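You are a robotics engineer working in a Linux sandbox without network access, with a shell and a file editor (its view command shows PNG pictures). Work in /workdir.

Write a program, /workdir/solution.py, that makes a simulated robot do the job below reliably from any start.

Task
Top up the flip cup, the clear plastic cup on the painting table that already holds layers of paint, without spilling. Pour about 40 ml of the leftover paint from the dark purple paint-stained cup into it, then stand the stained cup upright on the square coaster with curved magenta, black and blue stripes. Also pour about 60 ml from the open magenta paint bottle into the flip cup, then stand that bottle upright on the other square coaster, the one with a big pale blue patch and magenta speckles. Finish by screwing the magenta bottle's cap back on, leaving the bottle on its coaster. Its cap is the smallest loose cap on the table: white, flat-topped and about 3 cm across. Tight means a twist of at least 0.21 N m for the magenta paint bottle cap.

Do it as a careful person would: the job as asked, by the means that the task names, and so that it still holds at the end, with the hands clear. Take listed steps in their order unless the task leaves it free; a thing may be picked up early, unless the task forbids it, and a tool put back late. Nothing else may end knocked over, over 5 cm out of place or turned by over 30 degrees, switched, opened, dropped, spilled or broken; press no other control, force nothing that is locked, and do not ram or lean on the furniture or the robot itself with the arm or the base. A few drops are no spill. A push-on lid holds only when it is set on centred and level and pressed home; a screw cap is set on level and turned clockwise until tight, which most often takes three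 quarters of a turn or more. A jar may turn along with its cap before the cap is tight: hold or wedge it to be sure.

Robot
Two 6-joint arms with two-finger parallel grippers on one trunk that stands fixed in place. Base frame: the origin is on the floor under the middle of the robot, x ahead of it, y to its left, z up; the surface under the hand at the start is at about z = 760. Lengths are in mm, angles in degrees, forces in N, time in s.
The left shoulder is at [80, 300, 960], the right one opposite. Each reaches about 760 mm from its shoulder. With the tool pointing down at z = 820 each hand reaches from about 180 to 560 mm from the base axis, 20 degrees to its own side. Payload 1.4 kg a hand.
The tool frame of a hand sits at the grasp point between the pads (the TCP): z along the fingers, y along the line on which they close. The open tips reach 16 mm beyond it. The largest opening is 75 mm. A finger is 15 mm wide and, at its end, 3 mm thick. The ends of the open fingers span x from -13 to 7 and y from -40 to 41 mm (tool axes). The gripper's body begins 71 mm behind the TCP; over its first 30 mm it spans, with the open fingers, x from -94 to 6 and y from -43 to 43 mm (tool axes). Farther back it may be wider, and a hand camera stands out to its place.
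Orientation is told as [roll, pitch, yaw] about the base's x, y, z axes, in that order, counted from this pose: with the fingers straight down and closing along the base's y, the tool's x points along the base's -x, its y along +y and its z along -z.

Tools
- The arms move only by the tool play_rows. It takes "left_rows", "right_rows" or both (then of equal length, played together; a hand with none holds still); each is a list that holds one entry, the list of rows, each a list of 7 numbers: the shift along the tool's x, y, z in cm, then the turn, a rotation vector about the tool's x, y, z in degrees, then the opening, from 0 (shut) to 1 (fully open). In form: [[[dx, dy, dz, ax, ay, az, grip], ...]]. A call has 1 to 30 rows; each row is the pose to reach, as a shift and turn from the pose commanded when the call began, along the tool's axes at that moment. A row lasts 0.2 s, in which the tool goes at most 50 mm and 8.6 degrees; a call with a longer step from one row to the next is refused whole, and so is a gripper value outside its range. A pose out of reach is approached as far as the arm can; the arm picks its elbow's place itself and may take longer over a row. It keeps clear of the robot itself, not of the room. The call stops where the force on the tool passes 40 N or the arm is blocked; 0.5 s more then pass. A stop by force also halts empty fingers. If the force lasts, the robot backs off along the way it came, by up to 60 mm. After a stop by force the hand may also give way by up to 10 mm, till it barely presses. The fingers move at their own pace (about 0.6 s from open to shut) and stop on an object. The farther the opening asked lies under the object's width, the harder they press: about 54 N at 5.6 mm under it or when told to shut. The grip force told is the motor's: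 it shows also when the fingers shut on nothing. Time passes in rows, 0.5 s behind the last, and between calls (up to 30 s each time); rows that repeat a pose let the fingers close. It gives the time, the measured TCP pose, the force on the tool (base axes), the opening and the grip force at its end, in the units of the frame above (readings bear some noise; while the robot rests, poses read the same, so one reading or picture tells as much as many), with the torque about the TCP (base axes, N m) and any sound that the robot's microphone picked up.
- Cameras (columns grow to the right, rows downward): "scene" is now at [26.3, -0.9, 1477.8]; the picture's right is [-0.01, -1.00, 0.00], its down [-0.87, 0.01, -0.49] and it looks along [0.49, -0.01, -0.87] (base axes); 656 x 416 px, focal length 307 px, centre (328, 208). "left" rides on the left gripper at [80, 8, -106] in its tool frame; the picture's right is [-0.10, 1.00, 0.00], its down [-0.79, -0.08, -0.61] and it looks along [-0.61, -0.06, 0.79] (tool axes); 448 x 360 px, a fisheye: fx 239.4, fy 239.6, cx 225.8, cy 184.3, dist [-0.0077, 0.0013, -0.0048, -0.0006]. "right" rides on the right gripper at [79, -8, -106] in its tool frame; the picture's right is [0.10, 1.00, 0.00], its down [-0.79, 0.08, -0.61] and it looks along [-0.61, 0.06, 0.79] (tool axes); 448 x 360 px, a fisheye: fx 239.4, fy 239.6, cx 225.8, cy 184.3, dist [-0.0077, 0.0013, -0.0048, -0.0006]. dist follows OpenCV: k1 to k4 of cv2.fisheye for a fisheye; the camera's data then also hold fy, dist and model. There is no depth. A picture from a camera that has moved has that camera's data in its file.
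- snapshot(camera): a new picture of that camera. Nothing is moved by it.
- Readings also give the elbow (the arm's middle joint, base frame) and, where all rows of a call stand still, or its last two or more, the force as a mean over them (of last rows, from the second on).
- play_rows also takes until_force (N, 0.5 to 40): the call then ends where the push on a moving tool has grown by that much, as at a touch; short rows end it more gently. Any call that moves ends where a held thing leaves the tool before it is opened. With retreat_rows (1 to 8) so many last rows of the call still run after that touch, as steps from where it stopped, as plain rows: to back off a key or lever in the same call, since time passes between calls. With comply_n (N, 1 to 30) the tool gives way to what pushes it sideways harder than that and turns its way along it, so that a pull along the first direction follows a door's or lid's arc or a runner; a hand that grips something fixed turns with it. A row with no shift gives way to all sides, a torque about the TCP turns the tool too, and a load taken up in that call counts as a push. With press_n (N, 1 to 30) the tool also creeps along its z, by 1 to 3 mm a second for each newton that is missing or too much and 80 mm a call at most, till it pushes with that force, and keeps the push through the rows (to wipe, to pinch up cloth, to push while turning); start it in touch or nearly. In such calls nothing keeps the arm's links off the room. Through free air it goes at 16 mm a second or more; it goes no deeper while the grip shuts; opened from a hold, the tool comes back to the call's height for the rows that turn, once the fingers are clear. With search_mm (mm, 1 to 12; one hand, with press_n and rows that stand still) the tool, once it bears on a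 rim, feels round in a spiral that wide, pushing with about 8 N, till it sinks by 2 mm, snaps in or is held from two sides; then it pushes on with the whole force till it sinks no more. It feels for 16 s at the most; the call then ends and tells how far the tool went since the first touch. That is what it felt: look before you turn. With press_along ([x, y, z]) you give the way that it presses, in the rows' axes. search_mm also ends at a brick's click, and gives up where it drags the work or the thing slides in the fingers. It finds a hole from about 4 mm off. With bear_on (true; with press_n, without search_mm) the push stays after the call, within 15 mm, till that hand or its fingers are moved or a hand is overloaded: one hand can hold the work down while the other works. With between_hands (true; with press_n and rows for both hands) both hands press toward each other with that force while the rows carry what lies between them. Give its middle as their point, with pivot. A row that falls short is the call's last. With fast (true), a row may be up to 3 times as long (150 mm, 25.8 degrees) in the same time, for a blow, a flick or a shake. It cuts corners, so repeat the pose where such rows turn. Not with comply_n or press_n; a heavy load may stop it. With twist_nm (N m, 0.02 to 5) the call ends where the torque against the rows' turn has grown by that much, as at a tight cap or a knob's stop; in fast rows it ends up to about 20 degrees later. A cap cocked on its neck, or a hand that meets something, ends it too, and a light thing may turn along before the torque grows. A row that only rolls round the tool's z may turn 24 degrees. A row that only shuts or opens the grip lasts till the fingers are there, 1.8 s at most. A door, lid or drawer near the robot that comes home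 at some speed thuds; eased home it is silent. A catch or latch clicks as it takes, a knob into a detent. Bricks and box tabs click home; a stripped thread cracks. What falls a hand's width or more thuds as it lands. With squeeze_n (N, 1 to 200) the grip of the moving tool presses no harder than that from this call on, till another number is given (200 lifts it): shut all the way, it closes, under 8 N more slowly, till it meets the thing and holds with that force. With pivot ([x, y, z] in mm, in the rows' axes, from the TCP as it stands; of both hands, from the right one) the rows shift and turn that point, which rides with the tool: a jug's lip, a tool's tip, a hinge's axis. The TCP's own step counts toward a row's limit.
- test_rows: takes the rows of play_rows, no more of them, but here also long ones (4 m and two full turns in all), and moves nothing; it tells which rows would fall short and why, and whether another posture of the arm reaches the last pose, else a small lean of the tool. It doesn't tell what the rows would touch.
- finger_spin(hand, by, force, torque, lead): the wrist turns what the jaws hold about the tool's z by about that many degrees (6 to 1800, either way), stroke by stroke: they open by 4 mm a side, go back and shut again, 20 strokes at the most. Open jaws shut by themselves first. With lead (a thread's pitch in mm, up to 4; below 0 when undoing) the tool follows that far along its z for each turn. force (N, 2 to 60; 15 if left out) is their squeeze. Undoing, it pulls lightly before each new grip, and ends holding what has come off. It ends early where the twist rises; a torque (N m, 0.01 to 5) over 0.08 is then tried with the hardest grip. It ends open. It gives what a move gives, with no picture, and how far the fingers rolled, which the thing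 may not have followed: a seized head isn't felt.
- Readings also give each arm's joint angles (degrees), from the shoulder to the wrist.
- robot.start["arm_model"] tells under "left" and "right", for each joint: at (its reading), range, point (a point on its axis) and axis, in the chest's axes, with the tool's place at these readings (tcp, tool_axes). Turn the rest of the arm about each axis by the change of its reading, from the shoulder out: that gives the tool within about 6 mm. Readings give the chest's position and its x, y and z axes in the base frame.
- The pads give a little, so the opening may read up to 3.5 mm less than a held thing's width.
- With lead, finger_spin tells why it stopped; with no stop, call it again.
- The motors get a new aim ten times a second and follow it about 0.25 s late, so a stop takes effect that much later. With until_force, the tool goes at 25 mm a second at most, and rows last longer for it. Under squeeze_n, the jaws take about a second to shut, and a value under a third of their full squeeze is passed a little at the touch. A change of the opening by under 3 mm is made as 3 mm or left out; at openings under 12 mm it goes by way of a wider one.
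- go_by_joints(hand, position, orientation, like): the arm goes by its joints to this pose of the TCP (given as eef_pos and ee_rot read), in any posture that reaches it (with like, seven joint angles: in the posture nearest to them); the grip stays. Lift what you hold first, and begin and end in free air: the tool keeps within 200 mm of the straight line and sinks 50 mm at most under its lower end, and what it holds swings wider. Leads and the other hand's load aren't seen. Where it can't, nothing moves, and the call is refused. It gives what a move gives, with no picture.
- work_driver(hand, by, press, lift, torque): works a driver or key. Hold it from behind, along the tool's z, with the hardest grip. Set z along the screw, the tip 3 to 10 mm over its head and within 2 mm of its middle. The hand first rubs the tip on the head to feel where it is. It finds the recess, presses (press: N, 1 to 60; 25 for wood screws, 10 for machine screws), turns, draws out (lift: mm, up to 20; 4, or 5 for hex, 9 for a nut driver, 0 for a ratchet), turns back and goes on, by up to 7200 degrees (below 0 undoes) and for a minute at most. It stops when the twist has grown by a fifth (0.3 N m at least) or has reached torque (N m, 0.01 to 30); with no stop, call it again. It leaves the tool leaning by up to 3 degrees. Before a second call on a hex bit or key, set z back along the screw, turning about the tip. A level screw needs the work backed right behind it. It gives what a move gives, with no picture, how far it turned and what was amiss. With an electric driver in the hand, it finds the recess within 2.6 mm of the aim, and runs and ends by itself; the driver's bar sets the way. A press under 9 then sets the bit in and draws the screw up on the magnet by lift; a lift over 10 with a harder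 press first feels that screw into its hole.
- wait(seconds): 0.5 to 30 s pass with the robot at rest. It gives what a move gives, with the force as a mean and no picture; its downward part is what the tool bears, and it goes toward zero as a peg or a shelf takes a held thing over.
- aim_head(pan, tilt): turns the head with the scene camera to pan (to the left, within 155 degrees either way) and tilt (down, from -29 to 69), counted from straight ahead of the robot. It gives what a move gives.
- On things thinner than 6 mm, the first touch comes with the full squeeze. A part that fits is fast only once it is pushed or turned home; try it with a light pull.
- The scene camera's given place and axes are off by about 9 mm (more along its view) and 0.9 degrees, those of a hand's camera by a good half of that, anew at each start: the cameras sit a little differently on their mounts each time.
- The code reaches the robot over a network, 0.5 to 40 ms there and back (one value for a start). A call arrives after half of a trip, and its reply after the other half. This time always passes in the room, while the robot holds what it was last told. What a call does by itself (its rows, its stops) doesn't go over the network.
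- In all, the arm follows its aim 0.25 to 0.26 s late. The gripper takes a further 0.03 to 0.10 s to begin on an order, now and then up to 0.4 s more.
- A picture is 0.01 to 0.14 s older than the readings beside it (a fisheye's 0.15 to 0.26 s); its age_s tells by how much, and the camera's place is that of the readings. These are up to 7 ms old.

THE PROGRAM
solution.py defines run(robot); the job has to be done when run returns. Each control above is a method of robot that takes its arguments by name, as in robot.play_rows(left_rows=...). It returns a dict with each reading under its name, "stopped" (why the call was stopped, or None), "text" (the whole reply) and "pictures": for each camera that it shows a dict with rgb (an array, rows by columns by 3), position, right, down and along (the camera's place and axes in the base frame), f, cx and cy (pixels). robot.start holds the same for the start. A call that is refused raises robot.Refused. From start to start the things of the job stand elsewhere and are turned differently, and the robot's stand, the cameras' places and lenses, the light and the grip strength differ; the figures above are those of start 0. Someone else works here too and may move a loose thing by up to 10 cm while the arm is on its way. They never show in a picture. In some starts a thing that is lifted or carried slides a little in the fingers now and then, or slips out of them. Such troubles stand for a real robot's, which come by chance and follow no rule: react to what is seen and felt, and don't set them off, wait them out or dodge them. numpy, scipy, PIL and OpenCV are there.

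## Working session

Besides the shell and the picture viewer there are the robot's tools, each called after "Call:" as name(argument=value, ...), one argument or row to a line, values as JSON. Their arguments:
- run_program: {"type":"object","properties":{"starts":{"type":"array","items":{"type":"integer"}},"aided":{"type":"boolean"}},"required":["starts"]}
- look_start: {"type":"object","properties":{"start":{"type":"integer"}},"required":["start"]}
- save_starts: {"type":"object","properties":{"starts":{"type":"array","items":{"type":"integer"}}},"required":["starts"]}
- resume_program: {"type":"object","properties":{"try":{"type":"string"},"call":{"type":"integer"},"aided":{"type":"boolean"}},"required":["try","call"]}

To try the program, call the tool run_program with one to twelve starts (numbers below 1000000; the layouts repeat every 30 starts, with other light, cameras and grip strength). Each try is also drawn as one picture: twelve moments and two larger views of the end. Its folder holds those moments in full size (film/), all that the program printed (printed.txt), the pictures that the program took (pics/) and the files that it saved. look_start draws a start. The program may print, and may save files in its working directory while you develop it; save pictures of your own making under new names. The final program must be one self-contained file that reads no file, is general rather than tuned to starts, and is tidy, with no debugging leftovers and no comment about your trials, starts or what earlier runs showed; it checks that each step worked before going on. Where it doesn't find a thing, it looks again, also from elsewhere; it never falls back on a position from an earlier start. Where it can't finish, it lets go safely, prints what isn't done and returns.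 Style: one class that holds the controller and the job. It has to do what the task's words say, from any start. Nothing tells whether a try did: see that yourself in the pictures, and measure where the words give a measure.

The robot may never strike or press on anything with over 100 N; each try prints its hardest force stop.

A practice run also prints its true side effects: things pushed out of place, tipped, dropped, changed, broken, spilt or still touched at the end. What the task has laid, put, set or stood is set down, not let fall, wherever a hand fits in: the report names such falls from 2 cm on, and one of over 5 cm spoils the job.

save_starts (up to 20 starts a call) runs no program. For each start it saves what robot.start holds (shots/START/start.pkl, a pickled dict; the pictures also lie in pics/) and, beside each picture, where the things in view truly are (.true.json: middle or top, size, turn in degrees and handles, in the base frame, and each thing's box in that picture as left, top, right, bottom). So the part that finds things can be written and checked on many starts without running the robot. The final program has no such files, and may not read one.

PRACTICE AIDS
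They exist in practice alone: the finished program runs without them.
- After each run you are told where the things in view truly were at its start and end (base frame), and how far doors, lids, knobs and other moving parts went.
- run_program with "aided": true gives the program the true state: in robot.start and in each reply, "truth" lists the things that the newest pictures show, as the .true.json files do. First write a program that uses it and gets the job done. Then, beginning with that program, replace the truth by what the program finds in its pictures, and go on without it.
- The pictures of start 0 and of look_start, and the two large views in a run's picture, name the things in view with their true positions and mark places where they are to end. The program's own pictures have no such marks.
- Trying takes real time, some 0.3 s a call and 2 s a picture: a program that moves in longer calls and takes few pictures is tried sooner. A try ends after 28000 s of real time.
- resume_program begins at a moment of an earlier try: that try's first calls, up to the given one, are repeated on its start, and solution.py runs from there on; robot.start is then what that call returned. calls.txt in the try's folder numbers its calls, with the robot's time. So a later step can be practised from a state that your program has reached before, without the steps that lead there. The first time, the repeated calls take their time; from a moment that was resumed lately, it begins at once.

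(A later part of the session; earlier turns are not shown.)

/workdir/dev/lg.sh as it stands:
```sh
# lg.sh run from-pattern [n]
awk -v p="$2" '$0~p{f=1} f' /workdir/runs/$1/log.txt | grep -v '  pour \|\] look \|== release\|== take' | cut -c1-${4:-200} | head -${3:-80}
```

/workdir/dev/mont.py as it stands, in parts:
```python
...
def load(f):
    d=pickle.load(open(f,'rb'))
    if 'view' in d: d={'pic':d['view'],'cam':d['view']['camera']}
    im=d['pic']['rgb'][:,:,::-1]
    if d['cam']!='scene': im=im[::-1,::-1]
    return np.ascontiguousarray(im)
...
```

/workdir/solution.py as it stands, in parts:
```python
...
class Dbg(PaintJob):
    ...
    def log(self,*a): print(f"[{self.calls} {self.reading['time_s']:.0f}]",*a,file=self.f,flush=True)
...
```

```bash
cd /workdir/dev; export OMP_NUM_THREADS=1; for s in 0 2 4 6; do echo start $s; sh lg.sh 020_start$s 'seat_cap' 50 190 | grep -v 'swivel.*43\.\|== rel\|travel'| cut -c1-175; done; python3 lv.py 01 '020*' | cut -c1-330
```

```text
start 0
[305 378] == seat_cap 80
[309 387]   hold cap 103 [5.8 5.7] err [-0.7 -1.3 -0. ] tilt 0.4 0 w 30.4 => err [-1.  -1.2 -0. ] tilt 0.7 d [-0.2  0.3  0.1] -1.0
[309 387]   mouth [433.7   5.9 937. ] d [1.2 1.1 0. ] rel [-1.8 -1.5 32.5] true rel [-2.  -1.  32.5] tilts 0 0
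[315 392]   hold cap 104 [6.1 6.1] err [-0.9 -0.8  1.1] tilt 0.4 1 w 30.4 => err [-0.8 -0.5  0.9] tilt 0.3 d [-0.2 -0.1  0.3] -0.2
[315 392]   mouth [433.7   6.5 937. ] d [0.  0.7 0. ] rel [-0.5  0.5 23.4] true rel [-1.   1.  22.5] tilts 1 0
[321 398]   lowered [ 1.5  1.3 -0.3] [0.8, 1.3, 1.5] true rel [2.  2.  0.5] tilts 1 0
[328 403]   hold cap 105 [6.1 6.1] err [-0.8 -0.5 -0.1] tilt 0.7 1 w 30.4 => err [-0.8 -0.7  0.1] tilt 0.6 d [ 0.2 -0.  -0.2] 0.2
[328 403]   mouth [433.8   6.2 936.7] d [ 0.1 -0.3  0. ] rel [ 1.4  1.6 36.9] true rel [ 1.   2.  36.5] tilts 1 0
[334 407]   hold cap 106 [6.2 6.1] err [-0.1 -1.5  0.4] tilt 0.2 1 w 30.4 => err [ 0.  -1.4  0.4] tilt 0.3 d [-0.2 -0.1  0.1] -0.2
[334 407]   mouth [434.2   5.9 936.7] d [ 0.4 -0.3  0. ] rel [-0.2  1.3 24.2] true rel [-1.   2.  23.5] tilts 1 0
[346 418]   lowered [ 0.6 -0.4 -9.8] [5.3, 4.3, 4.2] true rel [  0.    1.  -10.5] tilts 0 0
[347 419]   -> seat_cap [434.5   5.5 926.7] 2s
[347 419] == screw 80 0
[348 425]   swivel 0 79.8 False [-0.4  0.2 -1. ] [-5.2, -6.2, -2.8] [0.17, -0.1, 0.08] 30.4 true rel [  0.    0.  -11.5] tilts 0 0 [-107.0, 107.0]
[353 441]   swivel 0 80.4 False [ 0.7 -0.2 -1.4] [-7.8, -7.2, -0.1] [0.2, -0.05, 0.13] 30.7 true rel [  0.   -1.  -12.5] tilts 0 0 [172.0, 107.0]
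[358 457]   swivel 0 80.3 False [ 1.4 -0.6 -0.8] [-3.6, -5.4, 0.0] [0.15, -0.05, 0.12] 30.7 true rel [  0.    0.  -13.5] tilts 0 0 [92.0, 107.0]
[363 468] >> play_rows ['stopped in row 7 (right hand): the torque grew by the amount asked; the commanded pose is now the measured one']
[364 470]   swivel 0 20.0 True [-0.4  1.2 -0.3] [-2.7, -1.7, 0.4] [0.04, -0.04, -0.07] 30.7 true rel [  0.    0.  -13.5] tilts 0 0 [72.0, 107.0]
[369 478] >> play_rows ['stopped in row 3 (right hand): the torque grew by the amount asked; the commanded pose is now the measured one']
[370 479]   swivel 0 1.7 True [-1.4  0.7 -0. ] [-3.1, -1.7, -0.2] [0.03, -0.03, -0.13] 30.7 true rel [  0.    0.  -13.5] tilts 0 0 [70.0, 107.0]
[375 485] >> play_rows ['stopped in row 3 (right hand): the torque grew by the amount asked; the commanded pose is now the measured one']
[376 487]   swivel 0 1.3 True [-1.3  1.6  1. ] [-3.3, -1.6, -0.7] [0.03, 0.02, -0.09] 30.7 true rel [  0.    0.  -13.5] tilts 0 0 [68.0, 107.0]
[376 487]   -> screw 263.37645070289693 0s
[384 506] PRINT The job is done.
start 2
[305 372] == seat_cap 104
[313 384]   hold cap 107 [6.7 6.6] err [-0.1 -1.7  1.4] tilt 0.4 1 w 30.3 => err [-0.4 -2.2  1.6] tilt 1.2 d [ 0.5  0.4 -0.4] 0.9
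[313 384]   mouth [366.4 -33.3 937. ] d [-0.3  1.5  0. ] rel [-1.2 -2.8 32.1] true rel [-1.  -1.  30.5] tilts 1 1
[317 387]   hold cap 108 [6.5 6.3] err [ 0.8 -2.9  1.5] tilt 0.3 0 w 30.3 => err [ 0.4 -2.3  1. ] tilt 0.3 d [-0.3  0.3  0.7] 0.4
[317 387]   mouth [367.2 -33.7 937. ] d [ 0.8 -0.4  0. ] rel [-1.3  1.6 25.5] true rel [-1.   3.  24.5] tilts 0 1
[325 395]   lowered [0.3 0.4 1.1] [3.3, 1.9, 4.3] true rel [2.  1.  0.5] tilts 1 1
[332 400]   hold cap 109 [5.5 5.4] err [-0.4 -2.   0.5] tilt 0.2 0 w 30.3 => err [-0.3 -1.5  0.2] tilt 0.3 d [-0.3 -0.1  0.4] 0.1
[332 400]   mouth [366.6 -34.4 938.1] d [-0.7 -0.6  0. ] rel [-0.3  0.1 33.6] true rel [ 0.   0.  34.5] tilts 0 1
[335 403]   hold cap 110 [6.  5.9] err [-0.2 -1.4  0.8] tilt 0.2 1 w 30.3 => err [-0.3 -1.4  0.9] tilt 0.4 d [-0.1  0.1 -0.1] -0.3
[335 403]   mouth [367.1 -34.8 938.1] d [ 0.5 -0.4  0. ] rel [-0.7  0.8 27.3] true rel [ 0.   0.  27.5] tilts 1 1
[348 415]   lowered [ -1.1  -0.3 -12.1] [0.4, 1.0, 7.0] true rel [  0.   -1.  -10.5] tilts 1 0
[349 416]   -> seat_cap [365.5 -34.5 926.8] 2s
[349 416] == screw 104 24
[350 420]   swivel 24 79.8 False [ 0.2  0.5 -0.9] [-3.5, -5.6, -2.3] [0.13, -0.04, 0.13] 30.3 true rel [  0.    0.  -11.5] tilts 0 0 [-82.0, -150.0]
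[356 436]   swivel 24 80.3 False [2.2 1.4 1.5] [-2.5, -1.7, 0.3] [-0.01, -0.04, 0.12] 30.6 true rel [  0.    0.  -12.5] tilts 0 0 [-162.0, -150.0]
[361 452]   swivel 24 80.0 False [ 0.2  0.2 -2.1] [-0.2, -2.4, -0.5] [0.09, -0.03, 0.12] 30.6 true rel [  0.   -1.  -13.5] tilts 1 1 [118.0, -151.0]
[366 464] >> play_rows ['stopped in row 8 (right hand): the torque grew by the amount asked; the commanded pose is now the measured one']
[367 466]   swivel 24 23.2 True [-2.2  0.3 -1.3] [-1.9, -0.6, -2.7] [0.02, -0.05, -0.19] 30.6 true rel [ -1.    0.  -13.5] tilts 1 1 [95.0, -151.0]
[372 474] >> play_rows ['stopped in row 3 (right hand): the torque grew by the amount asked; the commanded pose is now the measured one']
[373 475]   swivel 24 1.1 True [-3.  -0.3 -1. ] [-2.8, 0.2, -1.4] [0.02, -0.03, -0.14] 30.6 true rel [ -1.    0.  -13.5] tilts 0 0 [93.0, -151.0]
[378 482] >> play_rows ['stopped in row 3 (right hand): the torque grew by the amount asked; the commanded pose is now the measured one']
[379 483]   swivel 24 1.5 True [-2.1 -0.5 -0.9] [-2.6, -1.4, 0.6] [0.05, -0.03, -0.19] 30.6 true rel [  0.    0.  -13.5] tilts 0 0 [92.0, -151.0]
[379 483]   -> screw 266.0464803242492 0s
[388 504] PRINT The job is done.
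start 4
[314 375] == seat_cap 96
[322 388]   hold cap 111 [6.8 4.5] err [-0.1 -0.6  3.4] tilt 1.3 1 w 30.4 => err [-0.4 -0.9  1.9] tilt 1.2 d [0.8 0.3 1.2] -0.2
[322 388]   mouth [429.8  19.1 937. ] d [-1.1  0.7  0. ] rel [-2.1 -3.6 28.4] true rel [-2.  -1.  26.5] tilts 1 0
[328 392]   hold cap 112 [5.6 5.4] err [-1.  -0.4  3. ] tilt 0.3 1 w 30.4 => err [-1.2  0.2  2.2] tilt 1.2 d [-0.1  0.1  1. ] 1.0
[328 392]   mouth [429.4  19.6 937. ] d [-0.4  0.5  0. ] rel [ 0.6 -1.1 30.7] true rel [ 1.   1.  28.5] tilts 1 0
[340 403]   lowered [-1.5  0.4  0.2] [-6.0, -3.5, -1.4] true rel [0.  2.  0.5] tilts 1 0
[344 406]   hold cap 113 [5.7 5.6] err [-0.   0.6  1.3] tilt 0.2 1 w 30.4 => err [0.1 0.9 1.1] tilt 0.3 d [-0.2 -0.2  0.3] -0.1
[344 406]   mouth [429.9  19.  937.2] d [ 0.5 -0.6  0. ] rel [-0.7  0.5 34.4] true rel [-1.   1.  33.5] tilts 1 0
[350 411]   hold cap 114 [5.9 5.9] err [-0.6  0.1  1. ] tilt 1.2 2 w 30.4 => err [-0.5 -0.5  1.4] tilt 1.2 d [ 0.4  0.  -0.6] 0.1
[350 411]   mouth [429.6  19.3 937.2] d [-0.3  0.3  0. ] rel [ 5.2  1.8 29.6] true rel [ 5.   3.  28.5] tilts 2 0
[363 423]   lowered [0.3 0.2 0.3] [-4.8, -4.2, -0.8] true rel [1.  2.  0.5] tilts 1 0
[367 426]   hold cap 115 [5.3 5.3] err [-0.7  0.6  1.7] tilt 0.1 1 w 30.4 => err [-0.7  0.7  1.6] tilt 0.1 d [-0.1 -0.   0.1] -0.0
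[367 426]   mouth [429.9  19.3 937.5] d [0.3 0.  0. ] rel [-0.5 -0.  33.6] true rel [ 0.   0.  32.5] tilts 1 0
[373 431]   hold cap 116 [5.6 5.6] err [-0.9  0.1  1.8] tilt 0.1 1 w 30.4 => err [-0.9  0.4  1.6] tilt 0.3 d [-0.1 -0.   0.3] 0.2
[373 431]   mouth [429.6  19.7 937.5] d [-0.4  0.5  0. ] rel [ 0.7  0.1 26.6] true rel [ 1.   1.  25.5] tilts 1 0
[381 438]   lowered [-0.2  0.9 -0. ] [2.6, 1.2, 4.1] true rel [0.  2.  0.5] tilts 1 0
[388 444]   hold cap 117 [5.4 5.4] err [-0.5  1.6  1.8] tilt 0.8 0 w 30.4 => err [-0.7  1.5  1.8] tilt 0.9 d [ 0.1  0.2 -0.1] 0.1
[388 444]   mouth [429.6  20.4 937.5] d [0.  0.7 0. ] rel [-0.2 -0.5 26.8] true rel [ 0.   0.  25.5] tilts 0 0
[394 449]   hold cap 118 [5.4 5.4] err [-1.   1.1  2.1] tilt 0.0 1 w 30.4 => err [-0.7  1.   2.2] tilt 0.0 d [ 0.1 -0.3 -0.2] -0.0
[394 449]   mouth [429.6  20.1 937.5] d [ 0.  -0.3  0. ] rel [ 1.9  1.4 27.2] true rel [ 2.   2.  25.5] tilts 1 0
[402 456]   lowered [ 0.7 -0.7  0.7] [-4.4, -3.3, -1.2] true rel [1.  2.  0.5] tilts 1 0
[406 459]   hold cap 119 [5.6 5.5] err [-0.1 -0.   1.8] tilt 0.5 1 w 30.4 => err [-0.3  0.5  1.6] tilt 0.4 d [-0.4  0.1  0.4] -0.3
[406 459]   mouth [430.1  19.3 938.1] d [ 0.5 -0.8  0. ] rel [-0.2  0.7 34. ] true rel [ 0.   1.  33.5] tilts 1 0
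[412 464]   hold cap 120 [6.  5.9] err [-0.5  0.3  1.4] tilt 0.9 0 w 30.4 => err [-0.6  0.3  1.7] tilt 0.4 d [-0.3  0.1 -0.1] -0.8
[412 464]   mouth [429.7  19.3 938.1] d [-0.4  0.   0. ] rel [ 0.8 -1.4 23. ] true rel [ 1.  -1.  22.5] tilts 0 0
[423 474]   lowered [ -0.5  -0.6 -10.2] [5.6, 4.3, 4.6] true rel [ -1.    0.  -10.5] tilts 0 0
[424 474]   -> seat_cap [428.5  18.3 927.7] 5s
[424 474] == screw 96 16
[425 478] >> play_rows ['right hand out of reach, approached as far as the arm can: row 15 (row 15: the arm would meet the other arm; short by 6.0 mm and 5.0 degrees)']
[426 479]   swivel 16 57.3 True [ 0.9 -0.  -0.4] [1.8, 0.5, -0.1] [0.11, 0.07, 0.06] 30.4 true rel [ -1.    0.  -11.5] tilts 0 0 [-69.0, -54.0]
[432 492] >> play_rows ['right hand out of reach, approached as far as the arm can: row 15 (row 15: the arm would meet the other arm; short by 6.0 mm and 5.0 degrees)']
[433 494]   swivel 16 57.8 True [1.2 0.1 0.2] [2.2, -0.6, 0.0] [0.08, 0.07, 0.08] 30.7 true rel [  0.    0.  -11.5] tilts 0 0 [-127.0, -54.0]
[439 507] >> play_rows ['right hand out of reach, approached as far as the arm can: row 15 (row 15: the arm would meet the other arm; short by 6.0 mm and 5.0 degrees)']
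[440 509]   swivel 16 58.7 True [1.6 0.2 0.5] [0.4, 0.2, -1.0] [0.16, 0.01, 0.1] 30.4 true rel [ -1.    0.  -12.5] tilts 0 0 [174.0, -54.0]
[446 522] >> play_rows ['right hand out of reach, approached as far as the arm can: row 15 (row 15: the arm would meet the other arm; short by 6.0 mm and 5.0 degrees)']
[447 524]   swivel 16 56.8 True [1.6 0.3 0.8] [-1.6, -3.6, -1.6] [0.13, -0.01, 0.09] 30.2 true rel [  0.   -1.  -12.5] tilts 0 0 [117.0, -54.0]
[452 535] >> play_rows ['stopped in row 9 (right hand): the torque grew by the amount asked; the commanded pose is now the measured one']
[453 537]   swivel 16 31.4 True [0.6 0.9 0.4] [-2.2, -1.8, -2.2] [0.08, -0.06, -0.08] 30.4 true rel [  0.    0.  -13.5] tilts 0 0 [87.0, -54.0]
[458 545] >> play_rows ['stopped in row 3 (right hand): the torque grew by the amount asked; the commanded pose is now the measured one']
[459 546]   swivel 16 1.7 True [-0.7  1.2  0.2] [-5.4, -3.0, -1.3] [0.07, -0.07, -0.15] 30.7 true rel [ -1.   -1.  -13.5] tilts 1 1 [85.0, -54.0]
[464 553] >> play_rows ['stopped in row 3 (right hand): the torque grew by the amount asked; the commanded pose is now the measured one']
[465 554]   swivel 16 1.7 True [-1.2  0.8 -0.9] [-4.6, -2.6, -2.4] [0.07, -0.13, -0.12] 30.7 true rel [ -1.   -1.  -13.5] tilts 1 1 [83.0, -54.0]
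[465 554]   -> screw 265.51088147216774 0s
start 6
[298 378] == seat_cap 80
[305 389]   hold cap 103 [7.  6.4] err [-0.4 -1.4  0.1] tilt 1.2 1 w 30.4 => err [-0.4 -1.1  0.6] tilt 1.3 d [-0.4  0.1 -0.4] 0.0
[305 389]   mouth [448.  -29.9 937. ] d [0.3 1.9 0. ] rel [-2.6 -4.  30.1] true rel [-3.  -2.  29.5] tilts 1 0
[311 393]   hold cap 104 [6.6 6.6] err [-0.7 -1.2  1. ] tilt 0.4 0 w 30.4 => err [-0.8 -1.3  1. ] tilt 0.3 d [ 0.1  0.1 -0.1] 0.1
[311 393]   mouth [448.2 -30.7 937. ] d [ 0.1 -0.8  0. ] rel [-1.1  0.8 28.5] true rel [-1.   2.  27.5] tilts 0 0
[324 405]   lowered [ -0.5   0.1 -10.2] [1.1, 0.5, 4.3] true rel [  0.    0.  -10.5] tilts 0 0
[325 406]   -> seat_cap [447.4 -30.3 927.3] 1s
[325 406] == screw 80 0
[326 411]   swivel 0 79.6 False [-0.5  1.2 -0.7] [-1.1, -2.6, -2.0] [0.12, 0.01, 0.1] 30.4 true rel [  0.    0.  -11.5] tilts 0 0 [-106.0, -77.0]
[331 426]   swivel 0 79.9 False [-0.   0.5 -0.2] [-4.2, -5.1, -0.1] [0.1, 0.0, 0.1] 30.6 true rel [ -1.    0.  -12.5] tilts 0 0 [174.0, -77.0]
[336 442]   swivel 0 80.1 False [-0.  -0.1 -1.2] [-3.4, -5.0, -4.1] [0.17, 0.03, 0.08] 30.7 true rel [ -1.    0.  -12.5] tilts 1 1 [93.0, -78.0]
[341 455] >> play_rows ['stopped in row 8 (right hand): the torque grew by the amount asked; the commanded pose is now the measured one']
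[342 456]   swivel 0 23.3 True [-0.3  1.7  0.4] [0.5, -0.2, -0.5] [0.04, 0.04, -0.08] 30.7 true rel [  0.    0.  -13.5] tilts 1 1 [70.0, -78.0]
[347 464] >> play_rows ['stopped in row 3 (right hand): the torque grew by the amount asked; the commanded pose is now the measured one']
[348 466]   swivel 0 1.3 True [-1.9  0.6  0.2] [-3.0, -2.0, -2.6] [0.05, -0.06, -0.1] 30.7 true rel [ -1.   -1.  -13.5] tilts 1 1 [69.0, -78.0]
[353 472] >> play_rows ['stopped in row 3 (right hand): the torque grew by the amount asked; the commanded pose is now the measured one']
[354 474]   swivel 0 1.0 True [-2.   0.6  1.2] [-4.8, -1.0, -3.1] [0.07, -0.05, -0.12] 30.7 true rel [  0.   -1.  -13.5] tilts 1 1 [68.0, -78.0]
[354 474]   -> screw 265.2552923417866 0s
[363 496] PRINT The job is done.
020_start0 0 creep [-0.7 -0.1] C 0.44-0.54 60:57.8 68:57.8 70:57.8 72:57.9 74:57.8 76:57.9 78:59.0 78:60.8 78:62.3 78:62.3 78:63.5 78:63.6 78:63.9 79:64.5 79:64.6 80:64.7 81:64.8 82:65.4 60:66.2 60:66.1 60:66.2
020_start0 1 creep [-0.3  1. ] C 0.33-0.49 55:66.4 83:66.4 85:66.4 88:66.3 89:66.3 91:67.3 91:69.3 91:70.4 91:72.2 91:72.4 91:73.2 91:74.1 91:74.7 91:75.1 91:74.9 92:75.3 93:75.5 94:77.1 94:78.3 56:81.0 56:81.0 56:81.1
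020_start2 0 creep [-0.3 -0.2] C 0.33-0.43 60:57.1 70:56.9 72:56.9 74:57.0 76:56.2 78:57.3 80:58.8 80:60.6 80:61.4 80:62.2 80:62.9 80:63.7 80:63.7 81:63.7 82:64.1 83:64.5 60:65.8 60:66.1 60:66.0
020_start2 1 creep [-0.1  0.9] C 0.31-0.53 55:67.8 87:67.7 89:67.4 91:67.4 93:67.8 95:68.1 95:69.9 95:71.3 95:72.1 95:73.3 95:73.5 95:74.5 95:74.8 95:75.5 95:76.0 95:76.0 96:76.3 97:76.4 98:76.8 99:77.7 99:80.2 56:81.5 56:81.8 56:81.8
020_start4 0 creep [ 0.5 -0.8] C 0.43-0.53 60:59.3 74:59.3 76:59.3 78:59.4 80:59.4 82:58.8 84:60.4 84:62.4 84:63.2 84:63.8 84:64.1 85:64.8 85:65.2 85:65.9 85:66.3 85:66.4 86:66.5 87:66.8 60:67.9 60:68.0 60:67.9
020_start4 1 creep [-0.5  0.7] C 0.23-0.53 55:67.0 85:66.9 88:66.5 89:66.3 91:65.6 93:67.3 93:68.5 93:70.4 93:70.7 93:72.1 93:72.8 93:73.3 93:73.8 93:74.6 93:75.0 93:75.7 93:75.5 94:75.4 95:75.4 96:75.7 97:75.1 98:77.9 98:80.2 55:81.5 55:81.4 55:81.4
020_start6 0 creep [-0.9 -0.4] C 0.50-0.66 60:57.9 72:57.9 74:57.8 76:57.9 78:57.9 80:57.6 82:59.6 82:60.8 82:62.1 82:63.0 82:63.5 82:63.6 83:64.3 84:64.7 84:64.8 85:65.2 86:65.6 60:66.2 60:66.3 60:66.3
020_start6 1 creep [-2.1 -0.4] C 0.37-0.53 55:67.3 83:67.6 85:67.6 87:67.7 89:67.7 91:67.8 93:68.9 93:71.8 93:72.9 93:74.1 93:75.3 93:75.9 93:76.9 93:77.0 93:77.8 94:77.7 95:78.5 96:79.1 56:81.1 56:81.0 56:81.2
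```

View /workdir/view/a.png

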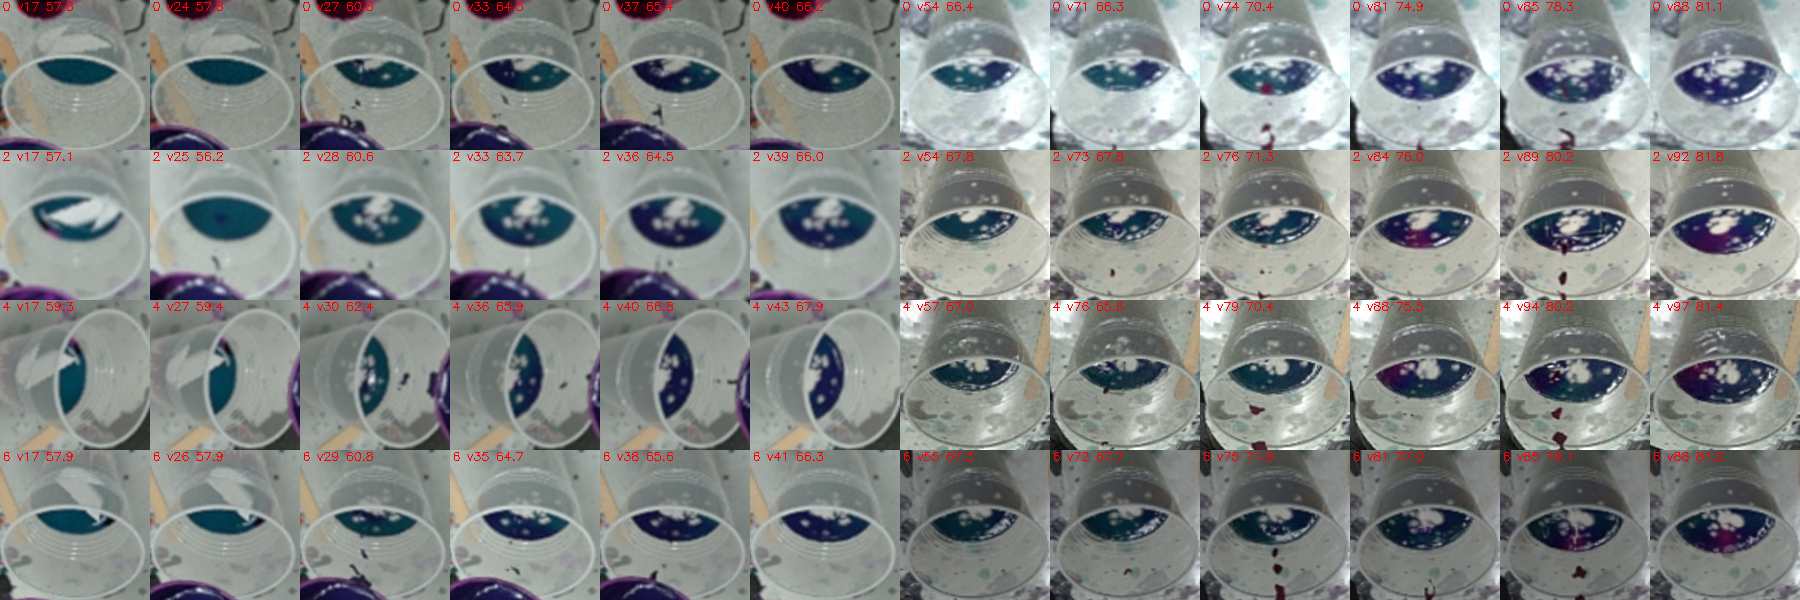

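```bash
cd /workdir/dev; grep -n 'plan_pour\|== pour\|== stand_on\|  pour ' ../runs/020_start6/log.txt | cut -c1-90 | awk 'NR<=6 || /==|->/ || NR%4==0' | head -50; cat > replay.py <<'E'
import pickle, time, numpy as np
from scipy.spatial.transform import Rotation
RUN,FIRST,LAST,SIDE,SHIFT=__ARGS__
def run(robot):
    R=[]; f=open(f'/workdir/runs/{RUN}/record.pkl','rb')
    try:
        while 1: R.append(pickle.load(f))
    except EOFError: pass
    A=Rotation.from_euler('xyz',robot.start[SIDE+'_ee_rot'],degrees=True).as_matrix()@np.diag([-1.,1,-1])
    d=A.T@np.array(SHIFT)/10
    r=robot.play_rows(**{SIDE+'_rows':[[[*(d*k/8),0,0,0,0] for k in range(1,9)]]})
    t0=r['time_s']-R[FIRST-1][3]['time_s']
    for n,tool,a,rep in R[FIRST:LAST]:
        if tool=='snapshot': continue
        dur=rep['time_s']-R[n-2][3]['time_s']
        r=getattr(robot,tool)(**a)
        lag=rep['time_s']+t0-r['time_s']
        if lag>0: time.sleep(lag)
        e=Rotation.from_euler('xyz',r[SIDE+'_ee_rot'],degrees=True)*Rotation.from_euler('xyz',rep[SIDE+'_ee_rot'],degrees=True).inv()
        h=np.array(SHIFT[:2])/np.hypot(*SHIFT[:2])
        print(n,round(lag,2),round(float(e.as_rotvec(degrees=True)@[h[1],-h[0],0]),2),end=' | ')
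E
```

```text
10:[31 46] == pour left cup 40
19:[56 99] == plan_pour left
20:[56 99]   -> plan_pour (-70, -130) 0s
26:[66 120]   pour 17 [60.  57.9  5.3  5. ] [61]
27:[68 121]   pour 18 [62.  57.9  5.3  5. ] [63]
28:[70 122]   pour 19 [64.  57.9  5.4  5.1] [64]
30:[74 124]   pour 21 [68.  57.9  5.3  5.1] [69]
34:[82 128]   pour 25 [76.  57.9  5.4  5.2] [76]
38:[90 132]   pour 29 [82.  60.8 17.7  5.3] [83]
42:[98 137]   pour 33 [82.  63.6 29.6  5.5] [83]
46:[106 140]   pour 37 [85.  65.2 36.2  6.4] [86]
50:[115 150]   pour 41 [86.  66.3 41.4  6.2] [61]
52:[117 157] == stand_on left cup striped coaster
64:[141 197] == pour right bottle 60
72:[158 220] == plan_pour right
73:[158 220]   -> plan_pour (40, 85) 0s
82:[174 243]   pour 58 [61.  67.4  0.6  4.5] [60]
86:[182 247]   pour 62 [69.  67.5  1.   4.4] [68]
90:[190 252]   pour 66 [77.  67.6  1.3  4.6] [76]
94:[198 256]   pour 70 [85.  67.6  1.5  4.5] [84]
98:[206 260]   pour 74 [93.  68.9  7.2  3.7] [92]
102:[214 264]   pour 78 [93.  75.3 36.3  4.5] [92]
106:[222 268]   pour 82 [93.  77.8 47.8  4.3] [92]
110:[231 276]   pour 86 [96.  81.1 63.6  4.6] [55]
114:[237 288] == stand_on right bottle pale coaster
```

```bash
cd /workdir/dev; sed "s/__ARGS__/'020_start6',66,115,'left',[48,57,10]/" replay.py > ../solution.py
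```

```text
(no output)
```

Call:
resume_program(
  try="020_start6",
  call=66,
  aided=true,
)

```text
start 6: the program crashed; ended at 122 s after 1 calls; force stops 0; side effects: leftover cup tipped; leftover cup is still touched; picture: runs/021_start6/film.png
truly, at the start (base frame, mm): paint stained cup middle [528.0, 149.0, 822.0], turned 43.0 degrees; flip cup middle [585.0, -68.0, 822.0], turned 120.0 degrees; magenta and black coaster middle [390.0, 151.0, 763.0], turned 107.0 degrees; magenta paint bottle middle [634.0, -193.0, 845.0], turned -77.0 degrees; pale blue and magenta coaster middle [442.0, -26.0, 763.0], turned -170.0 degrees; magenta paint bottle cap middle [420.0, -210.0, 768.0], turned -90.0 degrees; plastic riser middle [718.0, 376.0, 791.0], turned -90.0 degrees; purple coated stir stick middle [700.0, -450.0, 761.0], turned -4.0 degrees; clean stir stick middle [696.0, -480.0, 761.0], turned -1.0 degrees; clean stir stick middle [692.0, -510.0, 761.0], turned 2.0 degrees; orange stained stir stick middle [668.0, -44.0, 761.0], turned -85.0 degrees; plastic riser middle [739.0, -56.0, 791.0], turned -90.0 degrees
truly, at the end (base frame, mm): paint stained cup middle [683.0, 48.0, 935.0], turned 54.0 degrees; flip cup middle [585.0, -68.0, 822.0], turned 120.0 degrees; magenta and black coaster middle [390.0, 151.0, 763.0], turned 107.0 degrees; magenta paint bottle middle [634.0, -193.0, 845.0], turned -77.0 degrees; pale blue and magenta coaster middle [442.0, -26.0, 763.0], turned -170.0 degrees; plastic riser middle [739.0, -56.0, 791.0], turned -90.0 degrees; toothpick middle [677.0, 155.0, 761.0], turned -66.0 degrees; orange stained stir stick middle [668.0, -44.0, 761.0], turned -85.0 degrees; magenta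 paint bottle cap middle [420.0, -210.0, 768.0], turned -90.0 degrees; large canvas middle [900.0, 150.0, 830.0], turned -90.0 degrees; purple coated stir stick middle [700.0, -450.0, 761.0], turned -4.0 degrees; purple paint bottle middle [883.0, -204.0, 872.0], turned -90.0 degrees; clean stir stick middle [696.0, -480.0, 761.0], turned -1.0 degrees; purple paint bottle cap middle [883.0, -204.0, 1000.0], turned -90.0 degrees; plastic riser middle [718.0, 376.0, 791.0], turned -90.0 degrees; clean stir stick middle [692.0, -510.0, 761.0], turned 2.0 degrees
Traceback (most recent call last):
  File "solution.py", line 12, in run
    t0=r['time_s']-R[FIRST-1][3]['time_s']
                   ~~~~~~~~~~~~~^^^^^^^^^^
KeyError: 'time_s'
```

```bash
cd /workdir/dev; sed -i "s/R\[FIRST-1\]\[3\]\['time_s'\]/R[FIRST-2][3]['time_s']/; /dur=/d" replay.py; sed "s/__ARGS__/'020_start6',66,115,'left',[48,57,10]/" replay.py > ../solution.py; sed -n 64,72p ../runs/020_start6/calls.txt
```

```text
64 117.2 s snapshot
65 120.1 s play_rows
66 120.2 s snapshot
67 121.1 s play_rows
68 121.2 s snapshot
69 122.2 s play_rows
70 122.2 s snapshot
71 123.2 s play_rows
72 123.2 s snapshot
```

Call:
resume_program(
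  try="020_start6",
  call=66,
  aided=true,
)

```text
start 6: the program ran to its end; ended at 152 s after 26 calls; force stops 0; side effects: leftover cup tipped; spilled 36 ml or g; leftover cup is still touched; something was spilt; picture: runs/022_start6/film.png
truly, at the start (base frame, mm): paint stained cup middle [528.0, 149.0, 822.0], turned 43.0 degrees; flip cup middle [585.0, -68.0, 822.0], turned 120.0 degrees; magenta and black coaster middle [390.0, 151.0, 763.0], turned 107.0 degrees; magenta paint bottle middle [634.0, -193.0, 845.0], turned -77.0 degrees; pale blue and magenta coaster middle [442.0, -26.0, 763.0], turned -170.0 degrees; magenta paint bottle cap middle [420.0, -210.0, 768.0], turned -90.0 degrees; plastic riser middle [718.0, 376.0, 791.0], turned -90.0 degrees; purple coated stir stick middle [700.0, -450.0, 761.0], turned -4.0 degrees; clean stir stick middle [696.0, -480.0, 761.0], turned -1.0 degrees; clean stir stick middle [692.0, -510.0, 761.0], turned 2.0 degrees; orange stained stir stick middle [668.0, -44.0, 761.0], turned -85.0 degrees; plastic riser middle [739.0, -56.0, 791.0], turned -90.0 degrees
truly, at the end (base frame, mm): paint stained cup middle [684.0, 49.0, 944.0], turned 55.0 degrees; flip cup middle [585.0, -68.0, 822.0], turned 120.0 degrees; magenta and black coaster middle [390.0, 151.0, 763.0], turned 107.0 degrees; magenta paint bottle middle [634.0, -193.0, 845.0], turned -77.0 degrees; pale blue and magenta coaster middle [442.0, -26.0, 763.0], turned -170.0 degrees; plastic riser middle [739.0, -56.0, 791.0], turned -90.0 degrees; orange stained stir stick middle [668.0, -44.0, 761.0], turned -85.0 degrees; magenta paint bottle cap middle [420.0, -210.0, 768.0], turned -90.0 degrees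; large canvas middle [900.0, 150.0, 830.0], turned -90.0 degrees; purple coated stir stick middle [700.0, -450.0, 761.0], turned -4.0 degrees; clean stir stick middle [696.0, -480.0, 761.0], turned -1.0 degrees; purple paint bottle cap middle [883.0, -204.0, 1000.0], turned -90.0 degrees; purple paint bottle middle [883.0, -204.0, 872.0], turned -90.0 degrees; plastic riser middle [718.0, 376.0, 791.0], turned -90.0 degrees; clean stir stick middle [692.0, -510.0, 761.0], turned 2.0 degrees; grey paint bottle cap middle [950.0, -330.0, 978.0], turned -90.0 degrees
67 0.0 -0.03 | 69 0.2 -0.17 | 71 0.0 -0.42 | 73 0.1 -0.44 | 75 0.0 -0.27 | 77 0.1 -0.5 | 79 0.0 -0.3 | 81 0.1 -0.03 | 83 0.1 -0.14 | 85 0.1 -0.16 | 87 0.1 -0.49 | 89 -0.0 -0.49 | 91 0.1 -0.49 | 93 0.0 -0.49 | 95 0.1 -0.41 | 97 0.1 -0.41 | 99 0.0 -0.27 | 101 0.2 -0.14 | 103 0.0 -0.14 | 105 0.1 -0.13 | 107 0.0 -0.33 | 109 0.1 0.44 | 110 0.0 0.58 | 112 0.0 0.58 | 114 0.2 0.58 |
```

```bash
cd /workdir/dev; sed -n 166,169p ../runs/020_start6/calls.txt; sed "s/__ARGS__/'020_start6',168,231,'right',[-6.5,-75,10]/" replay.py > ../solution.py
```

```text
166 237.7 s snapshot
167 240.4 s play_rows
168 240.5 s snapshot
169 241.4 s play_rows
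```

Call:
resume_program(
  try="020_start6",
  call=168,
  aided=false,
)

```text
start 6: the program ran to its end; ended at 278 s after 33 calls; force stops 0; side effects: magenta bottle tipped; spilled 53 ml or g; magenta bottle is still touched; something was spilt; picture: runs/023_start6/film.png
truly, at the start (base frame, mm): paint stained cup middle [528.0, 149.0, 822.0], turned 43.0 degrees; flip cup middle [585.0, -68.0, 822.0], turned 120.0 degrees; magenta and black coaster middle [390.0, 151.0, 763.0], turned 107.0 degrees; magenta paint bottle middle [634.0, -193.0, 845.0], turned -77.0 degrees; pale blue and magenta coaster middle [442.0, -26.0, 763.0], turned -170.0 degrees; magenta paint bottle cap middle [420.0, -210.0, 768.0], turned -90.0 degrees; plastic riser middle [718.0, 376.0, 791.0], turned -90.0 degrees; purple coated stir stick middle [700.0, -450.0, 761.0], turned -4.0 degrees; clean stir stick middle [696.0, -480.0, 761.0], turned -1.0 degrees; clean stir stick middle [692.0, -510.0, 761.0], turned 2.0 degrees; orange stained stir stick middle [668.0, -44.0, 761.0], turned -85.0 degrees; plastic riser middle [739.0, -56.0, 791.0], turned -90.0 degrees
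truly, at the end (base frame, mm): paint stained cup middle [390.0, 149.0, 829.0], turned 43.0 degrees; flip cup middle [585.0, -68.0, 822.0], turned 120.0 degrees; magenta and black coaster middle [390.0, 151.0, 763.0], turned 107.0 degrees; magenta paint bottle middle [568.0, -231.0, 927.0], turned -42.0 degrees; pale blue and magenta coaster middle [442.0, -26.0, 763.0], turned -170.0 degrees; orange stained stir stick middle [668.0, -44.0, 761.0], turned -85.0 degrees; plastic riser middle [739.0, -56.0, 791.0], turned -90.0 degrees; magenta paint bottle cap middle [420.0, -210.0, 768.0], turned -90.0 degrees; purple paint bottle cap middle [883.0, -204.0, 1000.0], turned -90.0 degrees; purple coated stir stick middle [700.0, -450.0, 761.0], turned -4.0 degrees; purple paint bottle middle [883.0, -204.0, 872.0], turned -90.0 degrees; large canvas middle [900.0, 150.0, 830.0], turned -90.0 degrees; clean stir stick middle [696.0, -480.0, 761.0], turned -1.0 degrees; clean stir stick middle [692.0, -510.0, 761.0], turned 2.0 degrees; grey paint bottle cap middle [950.0, -330.0, 978.0], turned -90.0 degrees; grey paint bottle middle [950.0, -330.0, 861.0], turned -90.0 degrees
169 0.0 0.01 | 171 0.1 0.1 | 173 0.0 0.36 | 175 0.2 0.37 | 177 0.0 -0.21 | 179 0.1 -0.21 | 181 0.0 -0.1 | 183 0.3 -0.31 | 185 0.0 -0.07 | 187 0.1 -0.03 | 189 0.0 0.07 | 191 0.1 -0.23 | 193 0.0 -0.13 | 195 0.2 -0.13 | 197 -0.0 0.01 | 199 0.1 -0.14 | 201 0.0 0.3 | 203 0.1 -0.21 | 205 0.0 0.05 | 207 0.1 0.05 | 209 0.1 0.05 | 211 -0.0 0.05 | 213 0.1 0.05 | 215 0.1 0.05 | 217 0.0 0.05 | 219 0.1 0.05 | 221 -0.0 -0.05 | 223 0.1 0.01 | 225 0.1 -0.07 | 227 0.1 0.01 | 229 0.0 -0.34 | 230 0.0 -0.34 |
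```

```bash
cd /workdir/dev; cat > mkreplay.py <<'E'
import re,sys,numpy as np
T={}
for run in sys.argv[1:]:
    L=open(f'../runs/{run}/log.txt').read().split('\n'); cur=None; out=[]
    for l in L:
        m=re.match(r'\[(\d+) (\d+)\]\s+(.*)',l)
        if not m: continue
        n,t,x=int(m[1]),int(m[2]),m[3]
        if x.startswith('== pour'): cur=dict(side=x.split()[2],calls=[]); out.append(cur)
        if x.startswith('-> plan_pour'): cur['to']=float(x.split(',')[1].split(')')[0])
        if x.startswith('pour '): cur['calls'].append((n,t,x))
    for c in out:
        h=-75*np.array([np.cos(np.radians(c['to'])),np.sin(np.radians(c['to']))]); n,t,_=c['calls'][0]
        tt=float(open(f'../runs/{run}/calls.txt').read().split('\n')[n-1].split()[1])
        T[tt]=(run,n,c['calls'][-1][0],c['side'],[round(float(h[0])),round(float(h[1])),10]); print(tt,T[tt],c['calls'][0][2],c['calls'][-1][2])
s=open('replay.py').read().replace('RUN,FIRST,LAST,SIDE,SHIFT=__ARGS__',f'T={T}').replace('def run(robot):\n',"def run(robot):\n    RUN,FIRST,LAST,SIDE,SHIFT=T[min(T,key=lambda t:abs(t-robot.start['time_s']))]; print(RUN,FIRST)\n")
s=s.replace("print(n,round(lag,2),round(float(e.as_rotvec(degrees=True)@[h[1],-h[0],0]),2),end=' | ')","n>LAST-26 and print(round(float(e.as_rotvec(degrees=True)@[h[1],-h[0],0]),1),end=' ')")
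open('../solution.py','w').write(s)
E
python3 mkreplay.py 020_start0 020_start2 020_start4
```

```text
119.4 ('020_start0', 67, 114, 'left', [53, 53, 10]) pour 17 [60.  57.8  5.4  4.6] [64] pour 40 [82.  66.2 41.   5. ] [65]
238.0 ('020_start0', 169, 238, 'right', [-7, -75, 10]) pour 54 [55.  66.4  0.3  3.7] [53] pour 88 [94.  81.1 67.6  3.3] [53]
113.5 ('020_start2', 62, 107, 'left', [48, 57, 10]) pour 17 [60.  57.1  5.5  3.3] [62] pour 39 [83.  66.  43.2  3.7] [61]
230.2 ('020_start2', 162, 239, 'right', [0, -75, 10]) pour 54 [55.  67.8  0.8  3.6] [49] pour 92 [99.  81.8 65.2  4.7] [49]
118.4 ('020_start4', 66, 119, 'left', [43, 61, 10]) pour 17 [60.  59.3  5.8  4.4] [59] pour 43 [87.  67.9 43.2  5. ] [59]
238.3 ('020_start4', 173, 254, 'right', [-7, -75, 10]) pour 57 [55.  67.   0.1  4. ] [53] pour 97 [98.  81.4 65.9  4.7] [54]
```

Call:
resume_program(
  try="020_start2",
  call=62,
)

```text
start 2: the program ran to its end; ended at 142 s after 24 calls; force stops 0; side effects: leftover cup tipped; spilled 50 ml or g; leftover cup is still touched; something was spilt; picture: runs/024_start2/film.png
truly, at the start (base frame, mm): paint stained cup middle [469.0, 148.0, 822.0], turned 106.0 degrees; flip cup middle [529.0, -70.0, 822.0], turned 17.0 degrees; magenta and black coaster middle [315.0, 115.0, 763.0], turned 86.0 degrees; magenta paint bottle middle [440.0, -270.0, 845.0], turned 177.0 degrees; pale blue and magenta coaster middle [369.0, -34.0, 763.0], turned -51.0 degrees; magenta paint bottle cap middle [370.0, -210.0, 768.0], turned -90.0 degrees; plastic riser middle [668.0, 376.0, 791.0], turned -90.0 degrees; purple coated stir stick middle [650.0, -450.0, 761.0], turned -4.0 degrees; clean stir stick middle [646.0, -480.0, 761.0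], turned -1.0 degrees; clean stir stick middle [642.0, -510.0, 761.0], turned 2.0 degrees; orange stained stir stick middle [618.0, -44.0, 761.0], turned -85.0 degrees
truly, at the end (base frame, mm): paint stained cup middle [627.0, 45.0, 945.0], turned 128.0 degrees; flip cup middle [529.0, -70.0, 822.0], turned 17.0 degrees; magenta and black coaster middle [315.0, 115.0, 763.0], turned 86.0 degrees; magenta paint bottle middle [440.0, -270.0, 845.0], turned 177.0 degrees; pale blue and magenta coaster middle [369.0, -34.0, 763.0], turned -51.0 degrees; toothpick middle [627.0, 155.0, 761.0], turned -66.0 degrees; plastic riser middle [689.0, -56.0, 791.0], turned -90.0 degrees; orange stained stir stick middle [618.0, -44.0, 761.0], turned -85.0 degrees; large canvas middle [850.0, 150.0, 830.0], turned -90.0 degrees; magenta paint bottle cap middle [370.0, -210.0, 768.0], turned -90.0 degrees; purple paint bottle cap middle [833.0, -204.0, 1000.0], turned -90.0 degrees; purple paint bottle middle [833.0, -204.0, 872.0], turned -90.0 degrees; plastic riser middle [668.0, 376.0, 791.0], turned -90.0 degrees; purple coated stir stick middle [650.0, -450.0, 761.0], turned -4.0 degrees; clean stir stick middle [646.0, -480.0, 761.0], turned -1.0 degrees; clean stir stick middle [642.0, -510.0, 761.0], turned 2.0 degrees
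020_start2 62
-0.6 -0.6 -0.6 -0.6 -0.6 -0.6 0.2 0.1 -0.3 0.0 0.0 0.0 0.0
```

Call:
resume_program(
  try="020_start2",
  call=162,
)

```text
start 2: the program ran to its end; ended at 273 s after 40 calls; force stops 0; side effects: magenta bottle tipped; spilled 100 ml or g; magenta bottle is still touched; something was spilt; picture: runs/025_start2/film.png
truly, at the start (base frame, mm): paint stained cup middle [469.0, 148.0, 822.0], turned 106.0 degrees; flip cup middle [529.0, -70.0, 822.0], turned 17.0 degrees; magenta and black coaster middle [315.0, 115.0, 763.0], turned 86.0 degrees; magenta paint bottle middle [440.0, -270.0, 845.0], turned 177.0 degrees; pale blue and magenta coaster middle [369.0, -34.0, 763.0], turned -51.0 degrees; magenta paint bottle cap middle [370.0, -210.0, 768.0], turned -90.0 degrees; plastic riser middle [668.0, 376.0, 791.0], turned -90.0 degrees; purple coated stir stick middle [650.0, -450.0, 761.0], turned -4.0 degrees; clean stir stick middle [646.0, -480.0, 761.0], turned -1.0 degrees; clean stir stick middle [642.0, -510.0, 761.0], turned 2.0 degrees; orange stained stir stick middle [618.0, -44.0, 761.0], turned -85.0 degrees
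truly, at the end (base frame, mm): paint stained cup middle [314.0, 125.0, 829.0], turned 106.0 degrees; flip cup middle [529.0, -70.0, 822.0], turned 17.0 degrees; magenta and black coaster middle [315.0, 115.0, 763.0], turned 86.0 degrees; magenta paint bottle middle [524.0, -235.0, 928.0], turned -178.0 degrees; pale blue and magenta coaster middle [369.0, -34.0, 763.0], turned -51.0 degrees; orange stained stir stick middle [618.0, -44.0, 761.0], turned -85.0 degrees; magenta paint bottle cap middle [370.0, -210.0, 768.0], turned -90.0 degrees; plastic riser middle [689.0, -56.0, 791.0], turned -90.0 degrees; purple paint bottle cap middle [833.0, -204.0, 1000.0], turned -90.0 degrees; purple coated stir stick middle [650.0, -450.0, 761.0], turned -4.0 degrees; purple paint bottle middle [833.0, -204.0, 872.0], turned -90.0 degrees; large canvas middle [850.0, 150.0, 830.0], turned -90.0 degrees; clean stir stick middle [646.0, -480.0, 761.0], turned -1.0 degrees; plastic riser middle [668.0, 376.0, 791.0], turned -90.0 degrees; clean stir stick middle [642.0, -510.0, 761.0], turned 2.0 degrees; grey paint bottle cap middle [900.0, -330.0, 978.0], turned -90.0 degrees
020_start2 162
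0.5 0.5 0.5 0.5 0.3 0.1 0.6 0.4 0.4 -0.4 -0.3 -0.3 -0.3
```

Call:
resume_program(
  try="020_start0",
  call=67,
)

```text
start 0: the program ran to its end; ended at 148 s after 25 calls; force stops 0; side effects: leftover cup tipped; spilled 35 ml or g; leftover cup is still touched; something was spilt; picture: runs/026_start0/film.png
truly, at the start (base frame, mm): paint stained cup middle [477.0, 259.0, 822.0], turned 174.0 degrees; flip cup middle [590.0, -34.0, 822.0], turned -175.0 degrees; magenta and black coaster middle [327.0, 208.0, 763.0], turned 76.0 degrees; magenta paint bottle middle [579.0, -152.0, 845.0], turned 139.0 degrees; pale blue and magenta coaster middle [441.0, -2.0, 763.0], turned -65.0 degrees; magenta paint bottle cap middle [420.0, -110.0, 768.0], turned -90.0 degrees; toothpick middle [677.0, 255.0, 761.0], turned -66.0 degrees; purple coated stir stick middle [700.0, -350.0, 761.0], turned -4.0 degrees; clean stir stick middle [696.0, -380.0, 761.0], turned -1.0 degrees; clean stir stick middle [692.0, -410.0, 761.0], turned 2.0 degrees; plastic riser middle [718.0, 476.0, 791.0], turned -90.0 degrees; orange stained stir stick middle [668.0, 56.0, 761.0], turned -85.0 degrees; plastic riser middle [739.0, 44.0, 791.0], turned -90.0 degrees
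truly, at the end (base frame, mm): paint stained cup middle [700.0, 76.0, 943.0], turned 162.0 degrees; flip cup middle [590.0, -34.0, 822.0], turned -175.0 degrees; magenta and black coaster middle [327.0, 208.0, 763.0], turned 76.0 degrees; magenta paint bottle middle [579.0, -152.0, 845.0], turned 139.0 degrees; pale blue and magenta coaster middle [441.0, -2.0, 763.0], turned -65.0 degrees; plastic riser middle [739.0, 44.0, 791.0], turned -90.0 degrees; orange stained stir stick middle [668.0, 56.0, 761.0], turned -85.0 degrees; large canvas middle [900.0, 250.0, 830.0], turned -90.0 degrees; magenta paint bottle cap middle [420.0, -110.0, 768.0], turned -90.0 degrees; purple paint bottle cap middle [883.0, -104.0, 1000.0], turned -90.0 degrees; purple paint bottle middle [883.0, -104.0, 872.0], turned -90.0 degrees; purple coated stir stick middle [700.0, -350.0, 761.0], turned -4.0 degrees; clean stir stick middle [696.0, -380.0, 761.0], turned -1.0 degrees; clean stir stick middle [692.0, -410.0, 761.0], turned 2.0 degrees; white paint bottle cap middle [975.0, -89.0, 778.0], turned -135.0 degrees; plastic riser middle [1058.0, 18.0, 791.0], turned -90.0 degrees
020_start0 67
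-0.6 -0.6 -0.6 -0.5 -0.5 -0.5 -0.4 -0.0 -0.4 -0.2 -0.3 -0.3 -0.3
```

Call:
resume_program(
  try="020_start0",
  call=169,
)

```text
start 0: the program ran to its end; ended at 278 s after 36 calls; force stops 0; side effects: magenta bottle tipped; spilled 58 ml or g; magenta bottle is still touched; something was spilt; picture: runs/027_start0/film.png
truly, at the start (base frame, mm): paint stained cup middle [477.0, 259.0, 822.0], turned 174.0 degrees; flip cup middle [590.0, -34.0, 822.0], turned -175.0 degrees; magenta and black coaster middle [327.0, 208.0, 763.0], turned 76.0 degrees; magenta paint bottle middle [579.0, -152.0, 845.0], turned 139.0 degrees; pale blue and magenta coaster middle [441.0, -2.0, 763.0], turned -65.0 degrees; magenta paint bottle cap middle [420.0, -110.0, 768.0], turned -90.0 degrees; toothpick middle [677.0, 255.0, 761.0], turned -66.0 degrees; purple coated stir stick middle [700.0, -350.0, 761.0], turned -4.0 degrees; clean stir stick middle [696.0, -380.0, 761.0], turned -1.0 degrees; clean stir stick middle [692.0, -410.0, 761.0], turned 2.0 degrees; plastic riser middle [718.0, 476.0, 791.0], turned -90.0 degrees; orange stained stir stick middle [668.0, 56.0, 761.0], turned -85.0 degrees; plastic riser middle [739.0, 44.0, 791.0], turned -90.0 degrees
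truly, at the end (base frame, mm): paint stained cup middle [327.0, 215.0, 829.0], turned 177.0 degrees; flip cup middle [590.0, -34.0, 822.0], turned -175.0 degrees; magenta and black coaster middle [327.0, 207.0, 763.0], turned 76.0 degrees; magenta paint bottle middle [569.0, -187.0, 927.0], turned 145.0 degrees; pale blue and magenta coaster middle [441.0, -2.0, 763.0], turned -65.0 degrees; magenta paint bottle cap middle [420.0, -110.0, 768.0], turned -90.0 degrees; orange stained stir stick middle [668.0, 56.0, 761.0], turned -85.0 degrees; purple coated stir stick middle [700.0, -350.0, 761.0], turned -4.0 degrees; plastic riser middle [739.0, 44.0, 791.0], turned -90.0 degrees; clean stir stick middle [696.0, -380.0, 761.0], turned -1.0 degrees; clean stir stick middle [692.0, -410.0, 761.0], turned 2.0 degrees; purple paint bottle cap middle [883.0, -104.0, 1000.0], turned -90.0 degrees; purple paint bottle middle [883.0, -104.0, 872.0], turned -90.0 degrees; grey paint bottle cap middle [950.0, -230.0, 978.0], turned -90.0 degrees; large canvas middle [900.0, 250.0, 830.0], turned -90.0 degrees; grey paint bottle middle [950.0, -230.0, 861.0], turned -90.0 degrees
truly, parts that move: kitchen scale tare button slides from 0 (shut) to 2 (open) mm: -0 at the start, -0 to -0 on the way, -0 at the end
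020_start0 169
0.4 0.4 0.4 0.5 0.5 0.1 0.1 -0.1 -0.1 -0.6 -0.6 -0.6 -0.6
```

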